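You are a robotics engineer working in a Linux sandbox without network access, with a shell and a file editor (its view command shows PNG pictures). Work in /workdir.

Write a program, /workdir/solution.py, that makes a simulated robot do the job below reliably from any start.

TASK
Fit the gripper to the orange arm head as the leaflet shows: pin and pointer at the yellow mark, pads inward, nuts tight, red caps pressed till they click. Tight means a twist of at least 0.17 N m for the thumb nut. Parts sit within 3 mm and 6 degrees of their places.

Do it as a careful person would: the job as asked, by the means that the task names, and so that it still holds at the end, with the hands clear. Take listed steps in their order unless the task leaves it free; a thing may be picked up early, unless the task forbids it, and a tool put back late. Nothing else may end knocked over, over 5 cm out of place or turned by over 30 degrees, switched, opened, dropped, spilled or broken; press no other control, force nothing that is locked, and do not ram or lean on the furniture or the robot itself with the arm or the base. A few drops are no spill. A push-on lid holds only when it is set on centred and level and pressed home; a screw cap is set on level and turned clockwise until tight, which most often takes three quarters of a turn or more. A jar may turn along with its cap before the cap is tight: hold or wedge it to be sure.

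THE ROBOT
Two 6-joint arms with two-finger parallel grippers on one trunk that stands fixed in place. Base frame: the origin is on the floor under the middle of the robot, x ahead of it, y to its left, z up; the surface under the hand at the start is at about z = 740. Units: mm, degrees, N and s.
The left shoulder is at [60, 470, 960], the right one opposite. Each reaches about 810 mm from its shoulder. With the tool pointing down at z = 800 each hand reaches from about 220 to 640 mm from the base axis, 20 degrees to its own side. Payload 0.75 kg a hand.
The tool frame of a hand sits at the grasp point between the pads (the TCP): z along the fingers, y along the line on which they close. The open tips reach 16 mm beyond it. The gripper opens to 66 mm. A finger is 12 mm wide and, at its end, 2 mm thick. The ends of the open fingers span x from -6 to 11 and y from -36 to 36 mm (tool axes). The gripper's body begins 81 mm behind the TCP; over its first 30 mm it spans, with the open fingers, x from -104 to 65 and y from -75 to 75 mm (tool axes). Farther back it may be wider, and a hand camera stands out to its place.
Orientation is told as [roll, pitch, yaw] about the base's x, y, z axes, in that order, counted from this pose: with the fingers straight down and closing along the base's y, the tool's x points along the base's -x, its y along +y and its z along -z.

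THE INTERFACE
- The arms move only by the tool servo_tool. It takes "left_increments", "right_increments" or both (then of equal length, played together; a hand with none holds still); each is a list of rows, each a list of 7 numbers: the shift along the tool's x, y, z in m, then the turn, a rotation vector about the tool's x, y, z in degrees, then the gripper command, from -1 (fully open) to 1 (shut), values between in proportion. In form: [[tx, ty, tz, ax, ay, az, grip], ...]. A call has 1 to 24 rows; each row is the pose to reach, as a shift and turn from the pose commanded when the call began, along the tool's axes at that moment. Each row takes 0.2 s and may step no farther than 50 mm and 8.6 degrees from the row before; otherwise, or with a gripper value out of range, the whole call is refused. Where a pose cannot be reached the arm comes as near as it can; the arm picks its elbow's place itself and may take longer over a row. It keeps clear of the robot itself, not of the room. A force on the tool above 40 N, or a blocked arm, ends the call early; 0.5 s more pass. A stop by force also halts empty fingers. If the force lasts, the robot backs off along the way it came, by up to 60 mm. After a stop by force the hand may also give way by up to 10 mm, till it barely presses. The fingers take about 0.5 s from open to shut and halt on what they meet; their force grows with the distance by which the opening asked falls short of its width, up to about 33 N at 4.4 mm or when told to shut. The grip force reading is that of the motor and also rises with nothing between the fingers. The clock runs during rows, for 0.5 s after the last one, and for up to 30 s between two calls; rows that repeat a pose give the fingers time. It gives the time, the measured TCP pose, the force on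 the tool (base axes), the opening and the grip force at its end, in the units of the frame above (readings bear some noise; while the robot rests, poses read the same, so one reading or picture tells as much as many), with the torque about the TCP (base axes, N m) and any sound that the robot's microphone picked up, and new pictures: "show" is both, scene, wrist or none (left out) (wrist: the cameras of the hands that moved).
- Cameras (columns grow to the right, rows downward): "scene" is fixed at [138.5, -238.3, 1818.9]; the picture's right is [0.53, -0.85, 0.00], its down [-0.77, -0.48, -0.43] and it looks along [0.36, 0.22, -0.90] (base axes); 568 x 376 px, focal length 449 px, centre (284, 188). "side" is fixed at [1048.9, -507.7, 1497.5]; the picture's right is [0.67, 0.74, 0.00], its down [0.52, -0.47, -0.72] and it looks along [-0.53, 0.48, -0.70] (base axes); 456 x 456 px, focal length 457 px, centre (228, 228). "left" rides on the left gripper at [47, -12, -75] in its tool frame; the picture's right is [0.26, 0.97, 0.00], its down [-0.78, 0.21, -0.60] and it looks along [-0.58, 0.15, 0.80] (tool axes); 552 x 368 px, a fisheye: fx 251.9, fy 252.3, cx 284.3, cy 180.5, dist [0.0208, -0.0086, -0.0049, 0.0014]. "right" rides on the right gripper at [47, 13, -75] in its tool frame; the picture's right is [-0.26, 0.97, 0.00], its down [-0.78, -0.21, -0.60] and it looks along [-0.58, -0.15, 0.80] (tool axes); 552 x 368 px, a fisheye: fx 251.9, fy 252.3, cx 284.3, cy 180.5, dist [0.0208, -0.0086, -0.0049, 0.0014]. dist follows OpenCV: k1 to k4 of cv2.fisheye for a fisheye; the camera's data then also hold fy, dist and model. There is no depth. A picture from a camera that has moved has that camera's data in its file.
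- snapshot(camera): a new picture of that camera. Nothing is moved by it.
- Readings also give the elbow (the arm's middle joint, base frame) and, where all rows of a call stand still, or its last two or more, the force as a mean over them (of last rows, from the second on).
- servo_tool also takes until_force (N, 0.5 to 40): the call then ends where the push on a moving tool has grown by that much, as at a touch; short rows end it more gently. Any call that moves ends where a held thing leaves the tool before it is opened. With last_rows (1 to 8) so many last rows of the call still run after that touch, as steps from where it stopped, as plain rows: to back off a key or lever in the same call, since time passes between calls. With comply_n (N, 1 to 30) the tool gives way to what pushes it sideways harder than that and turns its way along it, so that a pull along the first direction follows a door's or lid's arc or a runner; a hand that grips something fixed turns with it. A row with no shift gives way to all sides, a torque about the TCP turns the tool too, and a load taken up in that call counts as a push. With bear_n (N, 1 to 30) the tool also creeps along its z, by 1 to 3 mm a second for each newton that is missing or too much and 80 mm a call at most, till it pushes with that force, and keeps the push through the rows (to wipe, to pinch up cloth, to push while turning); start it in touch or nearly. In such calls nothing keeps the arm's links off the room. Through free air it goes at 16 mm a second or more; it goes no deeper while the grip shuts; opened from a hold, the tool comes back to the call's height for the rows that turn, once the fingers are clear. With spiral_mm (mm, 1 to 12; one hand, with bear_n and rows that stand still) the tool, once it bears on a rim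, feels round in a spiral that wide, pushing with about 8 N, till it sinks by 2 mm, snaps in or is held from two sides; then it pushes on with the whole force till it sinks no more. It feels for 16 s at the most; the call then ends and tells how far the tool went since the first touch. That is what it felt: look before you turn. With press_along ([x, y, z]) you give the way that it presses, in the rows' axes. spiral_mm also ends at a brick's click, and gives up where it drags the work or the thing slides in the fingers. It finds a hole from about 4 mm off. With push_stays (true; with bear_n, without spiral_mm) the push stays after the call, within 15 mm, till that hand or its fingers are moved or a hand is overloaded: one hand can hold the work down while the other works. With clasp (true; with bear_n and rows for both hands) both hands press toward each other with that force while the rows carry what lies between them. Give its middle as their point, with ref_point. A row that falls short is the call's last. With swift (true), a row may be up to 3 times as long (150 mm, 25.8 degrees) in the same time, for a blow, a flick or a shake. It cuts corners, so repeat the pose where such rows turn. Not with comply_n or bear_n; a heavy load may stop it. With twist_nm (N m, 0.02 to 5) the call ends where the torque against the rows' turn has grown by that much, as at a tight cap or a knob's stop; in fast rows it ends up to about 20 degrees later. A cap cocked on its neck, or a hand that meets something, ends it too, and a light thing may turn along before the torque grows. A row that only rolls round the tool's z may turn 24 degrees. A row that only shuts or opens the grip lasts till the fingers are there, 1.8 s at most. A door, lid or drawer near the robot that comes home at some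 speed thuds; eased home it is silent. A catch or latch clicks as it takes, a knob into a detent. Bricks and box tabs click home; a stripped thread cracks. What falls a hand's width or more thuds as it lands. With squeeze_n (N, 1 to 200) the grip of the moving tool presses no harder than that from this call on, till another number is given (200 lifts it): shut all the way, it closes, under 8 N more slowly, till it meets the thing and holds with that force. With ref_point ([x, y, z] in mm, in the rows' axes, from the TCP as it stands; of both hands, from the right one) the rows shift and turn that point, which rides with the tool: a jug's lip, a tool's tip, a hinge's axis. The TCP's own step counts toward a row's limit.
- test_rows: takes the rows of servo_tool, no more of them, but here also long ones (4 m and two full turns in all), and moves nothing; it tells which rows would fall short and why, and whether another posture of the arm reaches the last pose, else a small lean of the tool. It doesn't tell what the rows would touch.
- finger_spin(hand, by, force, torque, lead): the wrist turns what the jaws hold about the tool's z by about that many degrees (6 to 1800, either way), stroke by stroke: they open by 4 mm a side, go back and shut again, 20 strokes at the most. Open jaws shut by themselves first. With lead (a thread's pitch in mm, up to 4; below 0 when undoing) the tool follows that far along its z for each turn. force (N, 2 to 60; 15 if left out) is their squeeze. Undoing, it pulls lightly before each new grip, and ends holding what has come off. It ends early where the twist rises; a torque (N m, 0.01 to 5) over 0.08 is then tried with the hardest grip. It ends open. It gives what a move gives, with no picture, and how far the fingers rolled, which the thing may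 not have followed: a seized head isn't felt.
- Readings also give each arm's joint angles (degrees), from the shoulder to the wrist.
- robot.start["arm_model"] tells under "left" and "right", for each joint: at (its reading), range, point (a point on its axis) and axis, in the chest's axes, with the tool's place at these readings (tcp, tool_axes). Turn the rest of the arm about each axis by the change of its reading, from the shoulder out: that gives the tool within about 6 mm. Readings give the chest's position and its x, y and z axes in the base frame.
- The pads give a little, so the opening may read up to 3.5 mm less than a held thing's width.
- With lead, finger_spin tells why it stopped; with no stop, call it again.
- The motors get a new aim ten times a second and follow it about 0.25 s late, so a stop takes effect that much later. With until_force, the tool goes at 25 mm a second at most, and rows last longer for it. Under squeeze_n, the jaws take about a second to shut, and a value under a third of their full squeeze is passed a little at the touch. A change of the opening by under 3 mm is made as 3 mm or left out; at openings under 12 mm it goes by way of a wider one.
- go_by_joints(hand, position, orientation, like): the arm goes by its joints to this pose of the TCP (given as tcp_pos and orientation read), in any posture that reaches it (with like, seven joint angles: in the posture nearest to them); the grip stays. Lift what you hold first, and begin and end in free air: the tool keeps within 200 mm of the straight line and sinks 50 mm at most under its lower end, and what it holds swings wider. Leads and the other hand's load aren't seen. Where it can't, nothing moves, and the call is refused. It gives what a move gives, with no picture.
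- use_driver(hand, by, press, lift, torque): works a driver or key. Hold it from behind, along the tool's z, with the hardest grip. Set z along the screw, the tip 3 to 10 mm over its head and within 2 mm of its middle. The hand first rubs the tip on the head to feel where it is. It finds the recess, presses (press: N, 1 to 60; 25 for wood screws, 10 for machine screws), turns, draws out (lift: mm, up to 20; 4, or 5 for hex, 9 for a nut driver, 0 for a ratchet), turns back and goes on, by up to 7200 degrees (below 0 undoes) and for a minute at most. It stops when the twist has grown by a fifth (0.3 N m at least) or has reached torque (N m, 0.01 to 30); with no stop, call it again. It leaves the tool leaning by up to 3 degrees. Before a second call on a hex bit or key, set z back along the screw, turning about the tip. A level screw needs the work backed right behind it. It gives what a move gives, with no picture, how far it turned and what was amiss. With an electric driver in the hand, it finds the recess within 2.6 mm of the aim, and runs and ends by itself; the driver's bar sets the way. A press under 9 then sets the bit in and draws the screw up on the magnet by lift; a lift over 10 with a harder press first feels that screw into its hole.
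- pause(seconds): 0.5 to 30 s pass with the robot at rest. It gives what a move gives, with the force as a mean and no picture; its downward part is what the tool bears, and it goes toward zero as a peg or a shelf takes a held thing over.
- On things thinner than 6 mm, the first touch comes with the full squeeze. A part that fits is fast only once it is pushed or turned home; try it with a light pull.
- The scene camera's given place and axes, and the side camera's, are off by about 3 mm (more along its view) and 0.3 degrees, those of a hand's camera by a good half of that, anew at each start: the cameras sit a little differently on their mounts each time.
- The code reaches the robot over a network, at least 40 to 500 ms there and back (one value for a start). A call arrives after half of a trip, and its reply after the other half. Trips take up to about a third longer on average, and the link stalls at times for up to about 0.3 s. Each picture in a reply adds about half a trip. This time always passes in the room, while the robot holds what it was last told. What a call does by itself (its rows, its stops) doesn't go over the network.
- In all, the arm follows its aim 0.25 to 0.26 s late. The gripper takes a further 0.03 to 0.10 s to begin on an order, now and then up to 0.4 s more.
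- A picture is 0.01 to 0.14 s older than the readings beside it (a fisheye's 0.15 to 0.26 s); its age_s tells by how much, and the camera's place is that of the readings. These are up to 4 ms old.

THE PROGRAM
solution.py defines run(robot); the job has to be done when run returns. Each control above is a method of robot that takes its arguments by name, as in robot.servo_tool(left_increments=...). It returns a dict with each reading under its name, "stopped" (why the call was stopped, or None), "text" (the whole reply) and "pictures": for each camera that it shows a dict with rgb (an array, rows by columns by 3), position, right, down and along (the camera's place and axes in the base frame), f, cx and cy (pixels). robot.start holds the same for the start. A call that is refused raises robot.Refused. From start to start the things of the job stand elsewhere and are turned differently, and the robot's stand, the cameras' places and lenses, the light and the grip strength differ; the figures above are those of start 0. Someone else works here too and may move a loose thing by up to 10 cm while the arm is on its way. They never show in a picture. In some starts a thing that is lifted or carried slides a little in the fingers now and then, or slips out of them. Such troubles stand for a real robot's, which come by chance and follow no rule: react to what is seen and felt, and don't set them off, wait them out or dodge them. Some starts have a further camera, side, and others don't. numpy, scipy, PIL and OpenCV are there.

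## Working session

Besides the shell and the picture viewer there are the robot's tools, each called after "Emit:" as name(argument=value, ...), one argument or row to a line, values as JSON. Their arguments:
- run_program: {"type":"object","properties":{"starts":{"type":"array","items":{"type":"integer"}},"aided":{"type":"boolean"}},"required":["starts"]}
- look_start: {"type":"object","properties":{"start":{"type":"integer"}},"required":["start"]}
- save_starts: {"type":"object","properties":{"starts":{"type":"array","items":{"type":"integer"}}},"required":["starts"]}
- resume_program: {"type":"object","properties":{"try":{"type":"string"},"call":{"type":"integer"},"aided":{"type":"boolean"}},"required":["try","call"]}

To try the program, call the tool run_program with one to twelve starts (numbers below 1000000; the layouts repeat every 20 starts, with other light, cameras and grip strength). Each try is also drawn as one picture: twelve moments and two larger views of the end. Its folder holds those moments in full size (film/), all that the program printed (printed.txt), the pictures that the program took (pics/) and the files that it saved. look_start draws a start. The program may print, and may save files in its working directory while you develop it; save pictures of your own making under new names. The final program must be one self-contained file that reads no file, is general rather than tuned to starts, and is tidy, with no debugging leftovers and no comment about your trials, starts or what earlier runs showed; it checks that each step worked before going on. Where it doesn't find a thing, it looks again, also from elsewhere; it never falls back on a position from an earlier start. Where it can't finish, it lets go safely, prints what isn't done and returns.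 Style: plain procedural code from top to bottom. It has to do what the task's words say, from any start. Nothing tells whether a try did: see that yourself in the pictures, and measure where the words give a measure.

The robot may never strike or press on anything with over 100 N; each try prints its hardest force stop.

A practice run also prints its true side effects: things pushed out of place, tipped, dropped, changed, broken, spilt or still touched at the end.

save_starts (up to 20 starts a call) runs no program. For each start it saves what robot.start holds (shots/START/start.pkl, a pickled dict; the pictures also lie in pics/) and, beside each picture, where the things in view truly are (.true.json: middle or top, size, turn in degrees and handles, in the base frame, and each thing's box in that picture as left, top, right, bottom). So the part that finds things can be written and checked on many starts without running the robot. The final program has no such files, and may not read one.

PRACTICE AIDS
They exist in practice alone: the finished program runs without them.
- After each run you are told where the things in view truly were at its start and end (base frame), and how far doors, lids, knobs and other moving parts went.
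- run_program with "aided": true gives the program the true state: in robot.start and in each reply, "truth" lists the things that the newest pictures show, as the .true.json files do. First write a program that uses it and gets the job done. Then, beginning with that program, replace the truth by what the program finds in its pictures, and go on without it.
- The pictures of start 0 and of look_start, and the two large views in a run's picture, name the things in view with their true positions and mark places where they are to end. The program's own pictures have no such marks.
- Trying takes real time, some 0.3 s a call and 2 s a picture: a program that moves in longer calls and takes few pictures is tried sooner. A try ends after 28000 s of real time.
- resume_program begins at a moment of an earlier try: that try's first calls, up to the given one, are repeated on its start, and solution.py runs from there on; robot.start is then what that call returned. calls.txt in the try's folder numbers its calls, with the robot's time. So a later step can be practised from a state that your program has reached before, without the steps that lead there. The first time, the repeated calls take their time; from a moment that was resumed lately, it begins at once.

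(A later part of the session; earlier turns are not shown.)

```bash
cd /workdir; cat src/a_geometry.py src/b_shapes.py
```

```text
"""Fit the gripper kit to the orange arm head, in the order of the leaflet.

Units are mm, degrees and N. A pose is a 4 x 4 matrix. The parts are found with the scene camera and measured with the
hand cameras, by fitting models of their shapes to the pictures. Each arm is first calibrated on the head's flange.
"""
import itertools
import re

import cv2
import numpy as np
from scipy.optimize import least_squares
from scipy.sparse import csr_matrix
from scipy.sparse.csgraph import dijkstra
from scipy.spatial import ConvexHull
from scipy.spatial.transform import Rotation

inv, norm = np.linalg.inv, np.linalg.norm


class Trouble(Exception):
    """A step did not work."""


# ---------------------------------------------------------------- poses and the arms' geometry

def pose(shift=(0, 0, 0), turn=(0, 0, 0)):
    T = np.eye(4)
    T[:3, :3] = cv2.Rodrigues(np.radians(np.array(turn, float)))[0]
    T[:3, 3] = shift
    return T


def twist(T):
    """The shift and the turn of a pose, as six numbers."""
    return np.r_[T[:3, 3], Rotation.from_matrix(T[:3, :3]).as_rotvec(degrees=True)]


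def upright(x, y, z, yaw=0.0):
    return pose((x, y, z), (0, 0, yaw))


def raised(T, height):
    return pose((0, 0, height)) @ T


def carried(T, points):
    return np.asarray(points, float) @ T[:3, :3].T + T[:3, 3]


def yaw_of(T):
    return np.degrees(np.arctan2(T[1, 0] - T[0, 1], T[0, 0] + T[1, 1]))


def tilt_of(T):
    return np.degrees(np.arccos(np.clip(T[2, 2], -1, 1)))


HANDS = ("left", "right")
SIDE = {"left": 1, "right": -1}
UPPER_ARM, FOREARM, HAND_LENGTH = np.hypot(59.5, 300), 300.05, 199.8
ELBOW_BEND = np.degrees(np.arctan2(59.5, 300))
JOINT_LOW = np.array([-168, -98, 9, -167, 7, -167])  # the joints' ranges, less what their readings may be off
JOINT_HIGH = np.array([168, 68, 170, 167, 118, 167])
DOWN = pose(turn=(0, 180, 0))
TIP = pose((5, 0, 15.5))  # the point between the fingertips, in the tool frame
OFF_CENTRE = -0.8  # where the fingers meet, along the tool's y


def shoulder(hand):
    return np.array([60, 470 * SIDE[hand], 960.0])


def links(hand, q):
    """The frames of the six joints and of the tool at these joint angles."""
    s = -SIDE[hand]
    frames = [pose(shoulder(hand), (0, 0, s * q[0]))]
    for shift, turn in (((0, 0, 0), (0, q[1], 0)), ((59.5, 0, 300), (0, q[2], 0)), ((0, 0, FOREARM), (0, 0, s * q[3])),
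                        ((0, 0, 0), (0, q[4], 0)), ((0, 0, 0), (0, 0, s * q[5])), ((0, 0, HAND_LENGTH), (0, 0, 0))):
        frames.append(frames[-1] @ pose(shift, turn))
    return frames


def forward(hand, q):
    return links(hand, q)[-1]


def jacobian(hand, q, point=None):
    """How a point of the tool shifts (mm) and the tool turns (degrees), in base axes, for a degree of each joint."""
    frames, s = links(hand, q), -SIDE[hand]
    point = frames[-1][:3, 3] if point is None else point
    axes = np.array([s * F[:3, 2] if i in (0, 3, 5) else F[:3, 1] for i, F in enumerate(frames[:6])])
    return np.c_[np.radians(np.cross(axes, [point - F[:3, 3] for F in frames[:6]])), axes].T


def difference(goal, T):
    """The shift and the turn, in base axes, that take T to the goal."""
    return np.r_[goal[:3, 3] - T[:3, 3], twist(goal @ inv(T))[3:]]


def wrist_reach(hand, T):
    """The way from the shoulder to the wrist for this tool pose, or for each of a stack of poses."""
    return T[..., :3, 3] - HAND_LENGTH * T[..., :3, 2] - shoulder(hand)


def backward(hand, T):
    """The joint angles for this tool pose, or for each of a stack of poses."""
    s, (x, y, z) = -SIDE[hand], wrist_reach(hand, T).T
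    bend = np.arccos(np.clip((x * x + y * y + z * z - UPPER_ARM ** 2 - FOREARM ** 2) / (2 * UPPER_ARM * FOREARM), -1, 1))
    heading = np.arctan2(y, x)
    rise = np.arctan2(np.hypot(x, y), z) - np.arctan2(FOREARM * np.sin(bend), UPPER_ARM + FOREARM * np.cos(bend))
    ch, sh, cp, sp = np.cos(heading), np.sin(heading), np.cos(rise + bend), np.sin(rise + bend)
    forearm = np.array([[ch * cp, sh * cp, -sp], [-sh, ch, 0 * sh], [ch * sp, sh * sp, cp]])
    M = np.einsum("ij...,...jk->ik...", forearm, T[..., :3, :3])
    q = [s * heading, rise, bend, s * np.arctan2(M[1, 2], M[0, 2]), np.arccos(np.clip(M[2, 2], -1, 1)),
         s * np.arctan2(M[2, 1], -M[2, 0])]
    return np.degrees(q).T + [0, -ELBOW_BEND, ELBOW_BEND, 0, 0, 0]


def tool_at(point, yaw=0.0, lean=0.0):
    """The tool pose with the fingertips at this point, leant about the closing line so that they point towards yaw."""
    return pose(point, (0, 0, yaw)) @ pose(turn=(0, -lean, 0)) @ DOWN @ inv(TIP)


# ---------------------------------------------------------------- shapes
# A model is a list of convex solids. Each has a colour for its top and one for its sides (None: no sure colour), and
# tells which of its edges show in a picture: t(op), b(ottom), v(ertical), and f(ar) for an end that faces away.

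COLOURS = ("table", "grey", "dark", "yellow", "red", "orange", "blue", "hole", "lit", "shade")


def slab(outline, z0, z1, top=None, side=None, edges="tbv"):
    corners = np.array(outline, float)
    along = np.roll(corners, -1, 0) - corners
    out = np.c_[along[:, 1], -along[:, 0]] / norm(along, axis=1)[:, None]
    planes = np.r_[np.c_[out, np.zeros(len(out)), -(out * corners).sum(1)], [[0, 0, -1, z0], [0, 0, 1, -z1]]]
    centre = corners.mean(0)
    return dict(corners=corners, planes=planes, centre=centre, radius=norm(corners - centre, axis=1).max(),
                z=(z0, z1), colours=(side, top), edges=edges)


def block(x0, x1, y0, y1, z0, z1, *looks):
    return slab([(x0, y0), (x1, y0), (x1, y1), (x0, y1)], z0, z1, *looks)


def strip(length, width, corner, z0, z1, *looks):
    x, y = length / 2, width / 2
    half = [(x, corner - y), (x, y - corner), (x - corner, y), (corner - x, y)]
    return slab(half + [(-a, -b) for a, b in half], z0, z1, *looks)


def rod(x, y, radius, z0, z1, top=None, side=None, edges="tbv"):
    return dict(centre=np.array([x, y], float), radius=radius, z=(z0, z1), colours=(side, top), edges=edges)


def spot(x, y, radius, z, colour=None):
    return rod(x, y, radius, z - 0.01, z + 0.03 - radius / 1000, colour, None, "t")


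def spot_below(radius, z):
    return rod(0, 0, radius, z - 0.03, z, None, None, "b")


def placed(model, T):
    """The model as it stands upright at this pose."""
    flat, solids = upright(*T[:3, 3], yaw_of(T)), []
    for s in model:
        rest = (s["z"][0] + T[2, 3], s["z"][1] + T[2, 3], s["colours"][1], s["colours"][0], s["edges"])
        if "corners" in s:
            solids.append(slab(s["corners"] @ flat[:2, :2].T + flat[:2, 3], *rest))
        else:
            solids.append(rod(*(flat[:2, :2] @ s["centre"] + flat[:2, 3]), s["radius"], *rest))
    return solids


TABLE_Z, FLANGE_Z = 740.0, 840.0
GROUNDS = dict(table=TABLE_Z, dark=750.0, orange=816.0, grey=FLANGE_Z, blue=852.0)  # where a part may rest, by colour
STUD_Y, PIN_Y, POST_X = 60.0, 35.0, 43.3
ROBOT_STAND = dict(block(-300, 160, -640, 640, 0, 835), margin=12)

# The head's origin is the middle of the flange's face; the yellow mark lies towards -y.
HEAD = [block(-107, 170, -108, 108, -100, -90, "dark", None, ""), rod(0, 0, 90, -90, -22, "orange", "orange", ""),
        block(60, 140, -66, 66, -90, -24, "orange", "orange", ""), block(140, 168, -25, 25, -90, -35, None, None, ""),
        rod(0, 0, 76, -22, 0, "grey", None, "t"), spot(0, 0, 14.6, 0),
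        block(-12.6, 12.6, -98.7, -75, -19, -3, "yellow", "yellow"), block(-12.6, 12.6, 75, 98.7, -19, -3, "blue", "blue"),
        spot(0, -PIN_Y, 11.4, 0, "yellow"), spot(0, -PIN_Y, 7.2, 0), spot(0, PIN_Y, 11.4, 0, "blue"), spot(0, PIN_Y, 7.2, 0),
        rod(0, -STUD_Y, 4, 0, 37, None, None, "tbv"), rod(0, STUD_Y, 4, 0, 37, None, None, "tbv")]

# A part's origin is the middle of its underside. The plate's pin hole and the body's pointer lie towards +x, the
# finger's pad towards -y.
CARRIAGE = [block(-15, 15, -24, 14.7, 42.2, 47.5, "grey"), block(-5, 5, -5, 5, 47.5, 58.5, "grey"),
            rod(0, 0, 3.6, 58.5, 68.4, None, None, "tv")]
MODELS = {
    "pin": [rod(0, 0, 6, 1.2, 23.8, "dark", "dark", "fv"), rod(0, 0, 5, 23.8, 25, None, "dark", "t"),
            rod(0, 0, 5, 0, 1.2, None, None, "b")],
    "ring": [rod(0, 0, 14, 1.2, 24, "yellow", "yellow"), spot(0, 0, 9, 24.4, "hole"), spot_below(9, 0.8)],
    "plate": [strip(147.6, 50, 8, 0, 12, "blue", "blue"), spot(0, 0, 15.3, 12), spot(PIN_Y, 0, 7.4, 12, "hole"),
              spot(STUD_Y, 0, 5.3, 12, "hole"), spot(-STUD_Y, 0, 5.3, 12, "hole")],
    "body": [block(-20, 20, -62, 62, 0.5, 42.2, "dark", "dark"), strip(148, 32, 6.4, 0, 8, "grey"),
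             slab([(74, -9.4), (86.5, 0), (74, 9.4)], 0, 8, "yellow", "yellow"),
             block(-8, 8, -19.3, 19.3, 42, 42.6, "grey", None, "t"), block(-14, 14, -68, -62, 6, 18, None, None, ""),
             spot(STUD_Y, 0, 4.8, 8), spot(-STUD_Y, 0, 4.8, 8)]
    + placed(CARRIAGE, upright(0, POST_X, 0)) + placed(CARRIAGE, upright(0, -POST_X, 0, 180)),
    "washer": [rod(0, 0, 11, 0.5, 8.5, "grey"), spot(0, 0, 4.5, 8.9, "hole")],
    "nut": [rod(0, 0, 12.15, 10.2, 24.2, "lit", "yellow"), rod(0, 0, 9, 0, 10.2, None, None, "bv"), spot_below(4.3, 0)],
    "finger": [block(-12, 12, -15.3, 12, 0, 12, "grey"), block(-12, 12, -24, -15.3, 0, 54.8, "grey"),
               block(-10, 10, -28, -24, 27, 53, "dark", "dark"), block(-5.5, 5.5, -5.5, 5.5, -0.03, 12.03, "hole", "hole", "tb")],
    "cap": [rod(0, 0, 9, 0, 13.9, "red", "red"), rod(0, 0, 6.3, 13.9, 17, "red", "red", "t"), spot_below(4.2, 0),
            rod(0, 0, 2.8, -0.06, 0, None, "shade", ""), rod(0, 0, 2.6, 17, 17.03, "lit", None, "")],
}
ROUND = ("pin", "ring", "washer", "nut", "cap")
REVERSIBLE = ("pin", "ring")  # the same either way up

# The ways in which a part that has fallen may lie, besides upright.
FALLEN = {"pin": [pose((0, 0, 6), (0, 90, 0))], "ring": [pose((0, 0, 14), (0, 90, 0))],
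          "nut": [pose((0, 0, 12), (0, 90, 0)), pose((0, 0, 24), (0, 180, 0))],
          "cap": [pose((0, 0, 9), (0, 90, 0)), pose((0, 0, 17), (0, 180, 0))],
          "finger": [pose((0, 0, 12), (0, 90, 0)), pose((0, 0, 12), (0, -90, 0)), pose((0, 0, 23.7), (81.6, 0, 0)),
                     pose((0, 0, 16.6), (-122.5, 0, 0))]}
FALLEN_MODELS = dict(MODELS, nut=[dict(s, colours=("yellow", "yellow")) for s in MODELS["nut"][:2]] + MODELS["nut"][2:])

# One of the robot's fingers, as sections along the tool's z: z, x from, x to, and how far its inner and outer faces
# stand outside the opening.
JAW = np.array([[15.5, 0.6, 9.9, 0, 1.5], [0, -5, 12.9, 1.6, 7.1], [-20, -12.5, 16.6, 3.8, 17], [-38, -19.6, 20.1, 5.8, 25],
                [-46, -24, 30, 6.7, 26], [-58, -27, 31, 8, 27], [-62, -27, 18, 8, 27], [-84, -20, 18, 8, 27]])


def jaw_corners(section, opening, side):
    z, x0, x1, inner, outer = section
    return np.array([[x, side * (opening / 2 + y), z] for x, y in ((x0, inner), (x1, inner), (x1, outer), (x0, outer))])


def jaw_solids(opening):
    """Both fingers in the tool frame, a little oversize, as what they hide in a hand camera's picture."""
    hulls = [ConvexHull(np.concatenate([jaw_corners(s, opening, side) for s in part]))
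             for side in (1, -1) for part in (JAW[:4], JAW[3:7], JAW[6:])]
    return [dict(planes=hull.equations - [0, 0, 0, 0.9]) for hull in hulls]


def extent(model):
    """The middle of a model and the radius of a ball round it."""
    low = np.min([np.r_[s["corners"].min(0) if "corners" in s else s["centre"] - s["radius"], s["z"][0]] for s in model], 0)
    high = np.max([np.r_[s["corners"].max(0) if "corners" in s else s["centre"] + s["radius"], s["z"][1]] for s in model], 0)
    return (low + high) / 2, np.hypot((high - low)[:2].max(), high[2] - low[2]) / 2


def within(model, low, high):
    """The solids that may reach into the box between these corners."""
    return [s for s in model if s["z"][1] > low[2] and low[0] - s["radius"] < s["centre"][0] < high[0] + s["radius"]
            and low[1] - s["radius"] < s["centre"][1] < high[1] + s["radius"]]


def cast(model, origin, rays):
    """For each ray: how far it goes before it meets the model, and the index of the colour there (-1: none sure)."""
    nearest, colour = np.full(len(rays), np.inf), np.full(len(rays), -1)
    rays = np.where(abs(rays) < 1e-9, 1e-9, rays)
    for s in model:
        if "planes" in s:
            slope = s["planes"][:, :3] @ rays.T
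            t = -(s["planes"] @ np.r_[origin, 1])[:, None] / slope
            enter, leave = np.where(slope < 0, t, 0).max(0), np.where(slope > 0, t, np.inf).min(0)
        else:
            d, a = origin[:2] - s["centre"], rays[:, 0] ** 2 + rays[:, 1] ** 2
            mid = -(rays[:, :2] @ d) / a
            half = np.sqrt(np.maximum(mid ** 2 - (d @ d - s["radius"] ** 2) / a, 0))
            t = (np.array(s["z"])[:, None] - origin[2]) / rays[:, 2]
            enter, leave = np.maximum(np.maximum(mid - half, t.min(0)), 0), np.minimum(mid + half, t.max(0))
        hit = (enter < leave) & (enter < nearest)
        nearest[hit] = enter[hit]
        if "colours" in s:
            side, top = (COLOURS.index(c) if c else -1 for c in s["colours"])
            colour[hit] = np.where(origin[2] + enter[hit] * rays[hit, 2] > s["z"][1] - 1e-3, top, side)
    return nearest, colour


def edge_points(model, eye, spacing):
    """Points along the model's edges as seen from the eye, and the edges' directions there."""
    points, directions, lines = [], [], []
    for s in model:
        z0, z1 = s["z"]
        levels = [z for flag, z, far in (("b", z0, eye[2] > z0), ("t", z1, eye[2] < z1))
                  if flag in s["edges"] or far and "f" in s["edges"]]
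        if "corners" in s:
            posts = s["corners"]
            lines += [((*a, z), (*b, z)) for z in levels for a, b in zip(posts, np.roll(posts, -1, 0))]
        else:
            count = max(12, int(2 * np.pi * s["radius"] / spacing))
            angles = np.arange(count) * 2 * np.pi / count
            out = np.c_[np.cos(angles), np.sin(angles)]
            for z in levels:
                points.append(np.c_[s["centre"] + s["radius"] * out, np.full(count, z)])
                directions.append(np.c_[-out[:, 1], out[:, 0], np.zeros(count)])
            d = eye[:2] - s["centre"]
            grazing = np.arctan2(d[1], d[0]) + np.arccos(min(1, s["radius"] / norm(d))) * np.array([1, -1])
            posts = s["centre"] + s["radius"] * np.c_[np.cos(grazing), np.sin(grazing)]
        if "v" in s["edges"]:
            lines += [((*a, z0), (*a, z1)) for a in posts]
    for a, b in np.array(lines):
        count = max(2, int(norm(b - a) / spacing))
        points.append(a + np.outer((np.arange(count) + 0.7) / (count + 0.4), b - a))
        directions.append(np.tile((b - a) / norm(b - a), (count, 1)))
    return np.concatenate(points), np.concatenate(directions)


OUTLINES = {kind: edge_points([dict(s, edges="tbv") for s in model], np.array([1e3, 0, 0]), 8)[0] for kind, model in MODELS.items()}
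MIDDLES = {kind: extent(model)[0] * [0, 1, 1] for kind, model in MODELS.items()}
SIZES = {kind: extent(model)[1] for kind, model in MODELS.items()}


def model_of(kind, T):
    return MODELS[kind] if T[2, 2] > 0.9 else FALLEN_MODELS[kind]


def middle_of(kind, T):
    return carried(T, MIDDLES[kind])


def spun(kind, T, angle):
    """The pose of a part after a turn about the vertical through its middle."""
    pivot = pose(middle_of(kind, T))
    return pivot @ pose(turn=(0, 0, angle)) @ inv(pivot) @ T


def resting(kind, rest, place):
    """The pose of a part that rests in this way with its middle over this place."""
    return pose(place - middle_of(kind, rest) * [1, 1, 0]) @ rest


def spins_freely(kind, T):
    return kind in ROUND and abs(T[2, 2]) > 0.9


def solids_of(kind, T):
    """The room that a part takes up at this pose."""
    if T[2, 2] > 0.98:
        return placed(MODELS[kind], T)
    points = carried(T, OUTLINES[kind])
    return [slab(points[ConvexHull(points[:, :2]).vertices, :2], points[:, 2].min(), points[:, 2].max())]


def distances(model, points):
    """How far each point stays outside the model's solids, taken as columns that reach down to the table."""
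    least = np.full(len(points), np.inf)
    for s in model:
        if "planes" in s:
            beside = (s["planes"][:-2, :2] @ points[:, :2].T + s["planes"][:-2, 3:]).max(0)
        else:
            beside = norm(points[:, :2] - s["centre"], axis=1) - s["radius"]
        least = np.minimum(least, np.maximum(beside, points[:, 2] - s["z"][1]) - s.get("margin", 0))
    return least
```

```bash
cd /workdir; cat src/c_vision.py
```

```text
# ---------------------------------------------------------------- pictures
# A view holds a picture, its camera's lens and pose, a map for each colour, and the robot's fingers in front of it.

def ramp(value, low, high):
    return np.clip((value - low) / (high - low), 0, 1)


def table_colour(rgb):
    """The colour of the green table in this picture, or None where too little of it shows."""
    pixels = rgb[::2, ::2].reshape(-1, 3).astype(np.float32)
    green = (pixels[:, 1] > 1.07 * pixels[:, 0]) & (pixels[:, 1] > 1.07 * pixels[:, 2]) & (pixels[:, 1] > 50)
    return np.median(pixels[green], 0) if green.mean() > 0.04 else None


def colour_maps(smooth, table):
    """How well each pixel goes with each of the colours, after balancing the picture on the table's green."""
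    balanced = smooth * np.float32([117, 150, 122] / table)
    bright = balanced.max(2) / 150
    r, g, b = np.log(balanced + 8).transpose(2, 0, 1)
    green, warm = ramp(g - (r + b) / 2, 0.09, 0.17), (r - b) / 2
    plain = 1 - ramp(abs(warm), 0.1, 0.22)
    table = green * plain * ramp(bright, 0.25, 0.45)
    dark = np.maximum((1 - table) * plain * ramp(bright, 0.95, 0.6), ramp(bright, 0.42, 0.28))
    yellow = ramp(g - b, 0.22, 0.45) * ramp(warm, 0.08, 0.2) * ramp(r - g, 0.65, 0.45)
    red, shade = ramp(r - g, 0.2, 0.55) * ramp(g - b, 0.45, 0.25), ramp(bright, 0.85, 0.6)
    return np.dstack([table, (1 - green) * plain * ramp(bright, 0.4, 0.65), dark, yellow, red,
                      ramp(r - g, 0.35, 0.55) * ramp(g - b, 0.15, 0.35), ramp(-warm, 0.15, 0.3),
                      np.maximum.reduce([table, dark, shade]), np.maximum(yellow, red) * (1 - shade), shade])


def camera_pose(picture):
    T = pose(picture["position"])
    T[:3, :3] = Rotation.from_matrix(np.transpose([picture[axis] for axis in ("right", "down", "along")])).as_matrix()
    return T


def make_view(picture, camera, table):
    smooth = cv2.GaussianBlur(picture["rgb"].astype(np.float32), (0, 0), 0.6)
    return dict(lens=picture, pose=camera, smooth=smooth, maps=colour_maps(smooth, table), jaws=[], tool=np.eye(4))


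def pixels_of(view, points):
    lens, (x, y, z) = view["lens"], carried(inv(view["pose"]), points).T
    if lens.get("model") != "fisheye":
        z = np.maximum(z, 1e-6)
        return np.c_[lens["cx"] - 0.5 + lens["f"] * x / z, lens["cy"] - 0.5 + lens["f"] * y / z]
    off_axis = np.maximum(np.hypot(x, y), 1e-9)
    angle = np.minimum(np.arctan2(off_axis, z), 1.5)
    scale = angle * np.polyval([*lens["dist"][::-1], 1], angle ** 2) / off_axis
    return np.c_[lens["cx"] + lens["f"] * scale * x, lens["cy"] + lens["fy"] * scale * y]


def sample(image, pixels):
    """The image's values at a grid of pixel positions."""
    pixels = np.clip(pixels, -9, 9999).astype(np.float32)
    return cv2.remap(image, pixels[..., 0], pixels[..., 1], cv2.INTER_LINEAR)


def shown(view, points, others=(), depth=0.0):
    """Which points lie in the picture and are not hidden by the fingers or the other solids (up to depth behind them)."""
    eye, lens, pixels = view["pose"][:3, 3], view["lens"], pixels_of(view, points)
    seen = ((pixels > 3) & (pixels < np.array(view["smooth"].shape[1::-1]) - 4)).all(1)
    if view["jaws"]:
        seen &= np.hypot(pixels[:, 0] - lens["cx"], pixels[:, 1] - lens["cy"]) < 1.05 * lens["f"]
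    rays, to_tool = points[seen] - eye, inv(view["tool"])
    rays *= 1 + (depth - 0.5) / norm(rays, axis=1)[:, None]
    ends = np.r_[[eye], eye + rays]
    seen[seen] = ((cast(within(others, ends.min(0), ends.max(0)), eye, rays)[0] > 1)
                  & (cast(view["jaws"], carried(to_tool, eye), rays @ to_tool[:3, :3].T)[0] > 1))
    return seen


def best_of(options):
    return max(options, key=lambda option: option[0])


def score_colours(maps, known, colour, body):
    """How well an image of colour indices goes with the colour maps, for each shift. Only known cells count."""
    misfit, weight, total = np.full(np.subtract(known.shape, body.shape) + 1, -1e-3), 1e-3, 0
    for index in np.unique(colour[colour >= 0]):
        mask = (colour == index).astype(np.float32)
        agree = cv2.matchTemplate(maps[..., index] * known, mask / mask.sum(), cv2.TM_CCORR)
        share, say = 1 if known.all() else cv2.matchTemplate(known, mask / mask.sum(), cv2.TM_CCORR), mask.sum() ** 0.4
        misfit = misfit + say * share * np.log(0.04 + 0.96 * np.clip(agree / (share + 1e-3), 0, 1))
        weight, total = weight + say * share, total + say
    inside = 1 if known.all() else cv2.matchTemplate(known, np.float32(body / body.sum()), cv2.TM_CCORR)
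    return np.exp(misfit / (weight + 1e-3 * total)) * np.clip(0.85 + 0.15 * inside, 0, 1) * ramp(inside, 0.05, 0.45)


def match_colours(view, model, T, reach, others=(), ground="table", turns=(0,)):
    """Slide the model's image by up to reach mm over the picture, at each of these turns about the vertical.

    With a ground, the model rests on a level surface of that colour. Gives the best score (0 to 1) and the pose there.
    """
    middle, radius = extent(model)
    eye, target = view["pose"][:3, 3], carried(T, middle)
    line = (target - eye) / norm(target - eye)
    across = np.cross(line, view["pose"][:3, 1])
    across = np.array([across, np.cross(line, across)]) / norm(across)
    cell = min(radius / 13, 3.0)
    inner, slide = int(radius * 1.15 / cell) + 4, int(np.ceil(reach / cell))
    steps = np.arange(-inner - slide, inner + slide + 1) * cell
    grid = target + steps[:, None, None] * across[1] + steps[None, :, None] * across[0]
    points, size, core = grid.reshape(-1, 3), len(steps), slice(slide, len(steps) - slide)
    others = [s for s in others if not ground or s["z"][1] > GROUNDS[ground] + 3]
    known = shown(view, points, others, 3 * radius if ground else 0).reshape(size, size).astype(np.float32)
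    maps, options = sample(view["maps"], pixels_of(view, points).reshape(size, size, 2)), []
    for turn in turns:
        turned = pose(target, (0, 0, turn)) @ pose(-target) @ T
        depth, colour = cast(model, carried(inv(turned), eye), (grid[core, core].reshape(-1, 3) - eye) @ turned[:3, :3])
        body, colour = np.isfinite(depth).reshape(2 * inner + 1, -1).astype(np.uint8), colour.reshape(2 * inner + 1, -1)
        if ground:
            colour[(cv2.dilate(body, np.ones((7, 7))) > 0) & (body == 0)] = COLOURS.index(ground)
        scores = score_colours(maps, known, colour, body)
        row, column = np.unravel_index(scores.argmax(), scores.shape)
        ray = grid[inner + row, inner + column] - eye
        ray *= (target[2] - eye[2]) / min(ray[2], -1e-3) if ground else norm(target - eye) / norm(ray)
        options.append((float(scores[row, column]), pose(eye + ray - target) @ turned))
    return best_of(options)


def nearest_edges(view, pixels, normals, width):
    """For each pixel: how far along its normal the likeliest edge lies, and how clear that edge is (0 to 1)."""
    steps = np.arange(-int(5 * width + 3), int(5 * width + 3) + 1) * 0.5
    profile = sample(view["smooth"], pixels[:, None] + normals[:, None] * steps[:, None])
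    slope = norm(profile[:, 2:] - profile[:, :-2], axis=2)
    before, here, after, steps = slope[:, :-2], slope[:, 1:-1], slope[:, 2:], steps[2:-2]
    clear = here ** 2 / (here ** 2 + 64) * (here > before) * (here >= after)
    best = np.arange(len(pixels)), (clear * np.exp(-0.5 * (steps / width) ** 2)).argmax(1)
    fine = 0.25 * (before - after)[best] / np.minimum((before - 2 * here + after)[best], -1e-6)
    return steps[best[1]] + np.clip(fine, -0.5, 0.5), clear[best]


def fit_edges(view, model, T, spread, widths=(3, 2, 1.5, 1), others=(), pivot=None):
    """Move the model till its edges lie on the picture's. Spread tells how unsure its pose is, in the pivot's frame.

    Gives the share of its edges that were found, the pose, and what the picture tells about it (an information matrix).
    """
    pivot = T if pivot is None else pivot
    local, eye, x = inv(pivot) @ T, view["pose"][:3, 3], np.zeros(6)
    prior = np.diag(1 / np.array(spread, float) ** 2)
    for width in widths:
        now = pivot @ pose(x[:3], x[3:]) @ local
        own_eye = carried(inv(now), eye)
        points, directions = edge_points(model, own_eye, 3 * norm(own_eye) / view["lens"]["f"])
        rays = points - own_eye
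        seen = (cast(model, own_eye, rays)[0] > 1 - 0.5 / norm(rays, axis=1)) & shown(view, carried(now, points), others)
        if seen.sum() < 8:
            return 0.0, T, np.zeros((6, 6))
        points, directions = points[seen], directions[seen]
        pixels = pixels_of(view, carried(now, points))
        normals = (pixels_of(view, carried(now, points + 0.1 * directions)) - pixels)[:, ::-1] * [-1, 1]
        normals /= norm(normals, axis=1)[:, None] + 1e-9
        miss, clear = nearest_edges(view, pixels, normals, width)
        moved = [pixels_of(view, carried(pivot @ pose(y[:3], y[3:]) @ local, points)) for y in x + 0.01 * np.eye(6)]
        slope, step = ((np.array(moved) - pixels) * normals).sum(2).T / 0.01, np.zeros(6)
        for _ in range(8):
            weight = clear / (1 + ((miss - slope @ step) / (0.6 * width)) ** 2) ** 2
            information = slope.T @ (weight[:, None] * slope)
            step = np.linalg.solve(information + prior, slope.T @ (weight * miss) - prior @ x)
        x += step
    found = (ramp(clear, 0.1, 0.5) * ramp(abs(miss - slope @ step), 1.4, 0.7)).mean()
    return float(found), pivot @ pose(x[:3], x[3:]) @ local, information


# ---------------------------------------------------------------- finding things on the table

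MAP_CELL = 2.0
MAP_X, MAP_Y = np.meshgrid(np.arange(170, 900, MAP_CELL), np.arange(-640, 640, MAP_CELL), indexing="ij")
MAIN_COLOUR = dict(pin="dark", ring="yellow", plate="blue", body="grey", washer="grey", nut="yellow", finger="grey", cap="red")
LOOK_ALIKE = dict(plate=(0, 180), body=(0, 180), finger=(0, 45, -45, 90, -90, 180))  # turns that are easily mixed up


def map_points(mask, z):
    return np.c_[MAP_X[mask], MAP_Y[mask], np.full(mask.sum(), z)]


def from_above(view, z, others=()):
    """The colour maps on a level plane, and where that plane is in sight."""
    points = map_points(np.ones(MAP_X.shape, bool), z)
    seen = shown(view, points, others) & (distances(others, points - [0, 0, 20]) > 6)
    return sample(view["maps"], pixels_of(view, points).reshape(*MAP_X.shape, 2)), seen.reshape(MAP_X.shape)


def patches(mask):
    """The connected patches of a map, largest first, each as a mask."""
    _, labels, stats, _ = cv2.connectedComponentsWithStats(mask.astype(np.uint8))
    return [labels == i + 1 for i in np.argsort(-stats[1:, cv2.CC_STAT_AREA]) if stats[i + 1, cv2.CC_STAT_AREA] >= 12]


def disc(size):
    return cv2.getStructuringElement(cv2.MORPH_ELLIPSE, (int(size / MAP_CELL) | 1,) * 2)


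def opened(mask, size):
    return cv2.morphologyEx(mask.astype(np.uint8), cv2.MORPH_OPEN, disc(size)) > 0


def grown(mask, size):
    return cv2.dilate(mask.astype(np.uint8), disc(2 * size)) > 0


def find_head(view):
    """The score and the pose of the arm head in a view from afar."""
    maps, seen = from_above(view, FLANGE_Z - 20)
    best = (0.0, None)
    for patch in patches(opened((maps[..., COLOURS.index("orange")] > 0.5) & seen, 8))[:2]:
        for yaw in range(0, 360, 20):
            guess = upright(MAP_X[patch].mean(), MAP_Y[patch].mean(), FLANGE_Z, yaw) @ pose((-50, 0, 0))
            best = max(best, match_colours(view, HEAD, guess, 70, ground=None), key=lambda match: match[0])
    if best[1] is None:
        return best
    eye, line = view["pose"][:3, 3], best[1][:3, 3] - view["pose"][:3, 3]
    level = upright(*(eye + line * (FLANGE_Z - eye[2]) / line[2]), yaw_of(best[1]))
    score, T = max((match_colours(view, HEAD, level @ pose(turn=(0, 0, turn)), 9, ground=None)
                    for turn in range(-12, 13, 4)), key=lambda match: match[0])
    return score, fit_edges(view, HEAD, upright(*T[:2, 3], FLANGE_Z, yaw_of(T)), (5, 5, 0.1, 0.01, 0.01, 4), (2, 1.5, 1))[1]


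def distance_to(mask):
    return MAP_CELL * cv2.distanceTransform((~mask).astype(np.uint8), cv2.DIST_L2, 5)


def map_table(views, head):
    """A map of the distance to the table's edge, and the walls: the leaflet's stand and what lies beyond the table.

    Walls are wide patches that no view shows green. They rise in steps, each given as its top and the distance to it.
    """
    bare, seen, table = np.zeros((3, *MAP_X.shape), bool)
    for view in views:
        maps, in_sight = from_above(view, TABLE_Z, head)
        bare, seen = bare | opened(in_sight & (maps[..., 0] > 0.6), 14), seen | in_sight
    cv2.fillConvexPoly(table.view(np.uint8), cv2.convexHull(cv2.findNonZero(opened(bare, 40).view(np.uint8))), 1)
    behind = np.maximum.accumulate(opened(seen & ~bare & (MAP_X > 340), 136), 0)
    widened = cv2.dilate(behind.astype(np.uint8), np.ones((1, 41))) > 0
    return distance_to(~table), [(TABLE_Z + top, distance_to(behind & np.pad(widened, ((cells, 0), (0, 0)))[:len(behind)]))
                                 for cells, top in ((0, 80), (15, 160), (35, 280))]


def on_map(grid, points):
    cells = ((points[:, :2] - [MAP_X[0, 0], MAP_Y[0, 0]]) / MAP_CELL + 0.5).astype(int)
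    return grid[tuple(np.clip(cells, 0, np.array(grid.shape) - 1).T)]


def share_shown(view, kind, T, others):
    return shown(view, carried(T, OUTLINES[kind]) + [0, 0, 2], others).mean()


def measure_part(view, kind, T, others, ground="table"):
    """Fit a part that rests on this ground at about this pose. Gives a score and its pose."""
    model, free, fits = model_of(kind, T), spins_freely(kind, T), []
    slid = match_colours(view, model, T, 10, others, ground, (0,) if free else (-14, -7, 0, 7, 14))[1]
    for start in [slid] if norm((slid - T)[:3, 3]) < 3 else [slid, T]:
        spread = (4, 4, 0.6, 0.01, 0.01, 0.01 if free else 8)
        found, fit, _ = fit_edges(view, model, start, spread, (4, 3, 2, 1.5, 1), others, pose(middle_of(kind, start)))
        fits.append((np.sqrt(found * match_colours(view, model, fit, 1, others, ground)[0]), fit))
    return best_of(fits)


def may_be(kind, patch, maps):
    """Whether a patch on the map shows enough of this part's colour."""
    return maps[patch, COLOURS.index(MAIN_COLOUR[kind])].sum() * MAP_CELL ** 2 > 0.08 * SIZES[kind] ** 2


def explain_patch(view, patch, maps, kinds, others):
    """The upright part that explains most of a patch, as (score, kind, pose, the cells that it covers), or None."""
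    cells, eye, options = map_points(patch, TABLE_Z + 6), view["pose"][:3, 3], []
    (x, y), radius = cv2.minEnclosingCircle(np.float32(cells[:, :2]))
    for kind in [kind for kind in kinds if may_be(kind, patch, maps) and radius > 0.3 * SIZES[kind]]:
        reach = min(max(radius - SIZES[kind], 0), 80) + 0.6 * SIZES[kind] + 4
        score, T = match_colours(view, MODELS[kind], upright(x, y, TABLE_Z), reach, others,
                                 turns=(0,) if kind in ROUND else range(0, 360, 20))
        if score > 0.5:
            score, T = best_of(measure_part(view, kind, spun(kind, T, turn), others) for turn in LOOK_ALIKE.get(kind, (0,)))
            covered = patch.copy()
            covered[patch] = np.isfinite(cast(placed(MODELS[kind], T), eye, cells - eye)[0])
            if score > 0.62 and covered.sum() * MAP_CELL ** 2 > 0.3 * SIZES[kind] ** 2:
                options.append((score, kind, T, covered))
    return max(options, key=lambda option: option[0] * option[3].sum() ** 0.12, default=None)


def sighting(view, kind, T, score, others, ground="table"):
    """A loose part as this view shows it. It is the surer the nearer it is and the more of it shows."""
    sure = score * (0.5 + 0.5 * share_shown(view, kind, T, others)) * (1 - norm(T[:3, 3] - view["pose"][:3, 3]) / 2500)
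    return dict(kind=kind, pose=T, ground=ground, sure=sure, fresh=True)


def find_parts(view, kinds, others, area):
    """The parts of these kinds that stand upright on this area of the table in a hand camera's view."""
    maps, seen = from_above(view, TABLE_Z + 6, others)
    parts, waiting = [], patches(opened((maps[..., 0] < 0.5) & seen & area, 5))
    while waiting:
        patch = waiting.pop()
        best = explain_patch(view, patch, maps, kinds, others)
        if best:
            score, kind, T, covered = best
            parts.append(sighting(view, kind, T, score, others))
            waiting += patches(opened(patch & ~grown(covered, 7), 7))
    return parts


def tell_rest(views, kind, place, others, ground):
    """How a part that has fallen rests at about this place, judged from all these views. Gives a score and its pose."""
    rests = [resting(kind, rest, (*place[:2], GROUNDS[ground])) for rest in [np.eye(4)] + FALLEN.get(kind, [])]
    options = [(0.0, spun(kind, T, turn)) for T in rests for turn in ((0,) if spins_freely(kind, T) else range(0, 360, 30))]
    for view in views:
        fits = [(score, *measure_part(view, kind, T, others, ground)) for score, T in options]
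        options = sorted(((before + score, T) for before, score, T in fits), key=lambda option: -option[0])[:14]
    return options[0][0] / len(views), options[0][1]


def find_fallen(view, kind, solids, area):
    """Parts of this kind that rest in any way, on this area of the table or on the head, beside the known solids."""
    eye, parts = view["pose"][:3, 3], []
    for ground, level in GROUNDS.items():
        bare = area.copy() if ground == "table" else np.hypot(MAP_X - solids[1]["centre"][0], MAP_Y - solids[1]["centre"][1]) < 200
        rays = map_points(bare, level) - eye
        depth, colour = cast(solids, eye, rays)
        bare[bare] = depth > 1 if ground == "table" else (colour == COLOURS.index(ground)) & (abs(depth - 1) * -rays[:, 2] < 3)
        maps, seen = from_above(view, level)
        for patch in patches(opened(~grown(~bare, 3) & seen & (maps[..., COLOURS.index(ground)] < 0.5), 5)):
            cells = map_points(patch, level)
            if may_be(kind, patch, maps) and np.ptp(cells, axis=0).max() < 3.5 * SIZES[kind]:
                place = cells.mean(0) + (eye - cells.mean(0)) * min(0.5 * SIZES[kind], 14) / (eye[2] - level)
                score, T = tell_rest([view], kind, place, solids, ground)
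                if score > 0.6:
                    parts.append(sighting(view, kind, T, score, solids, ground))
    return parts
```

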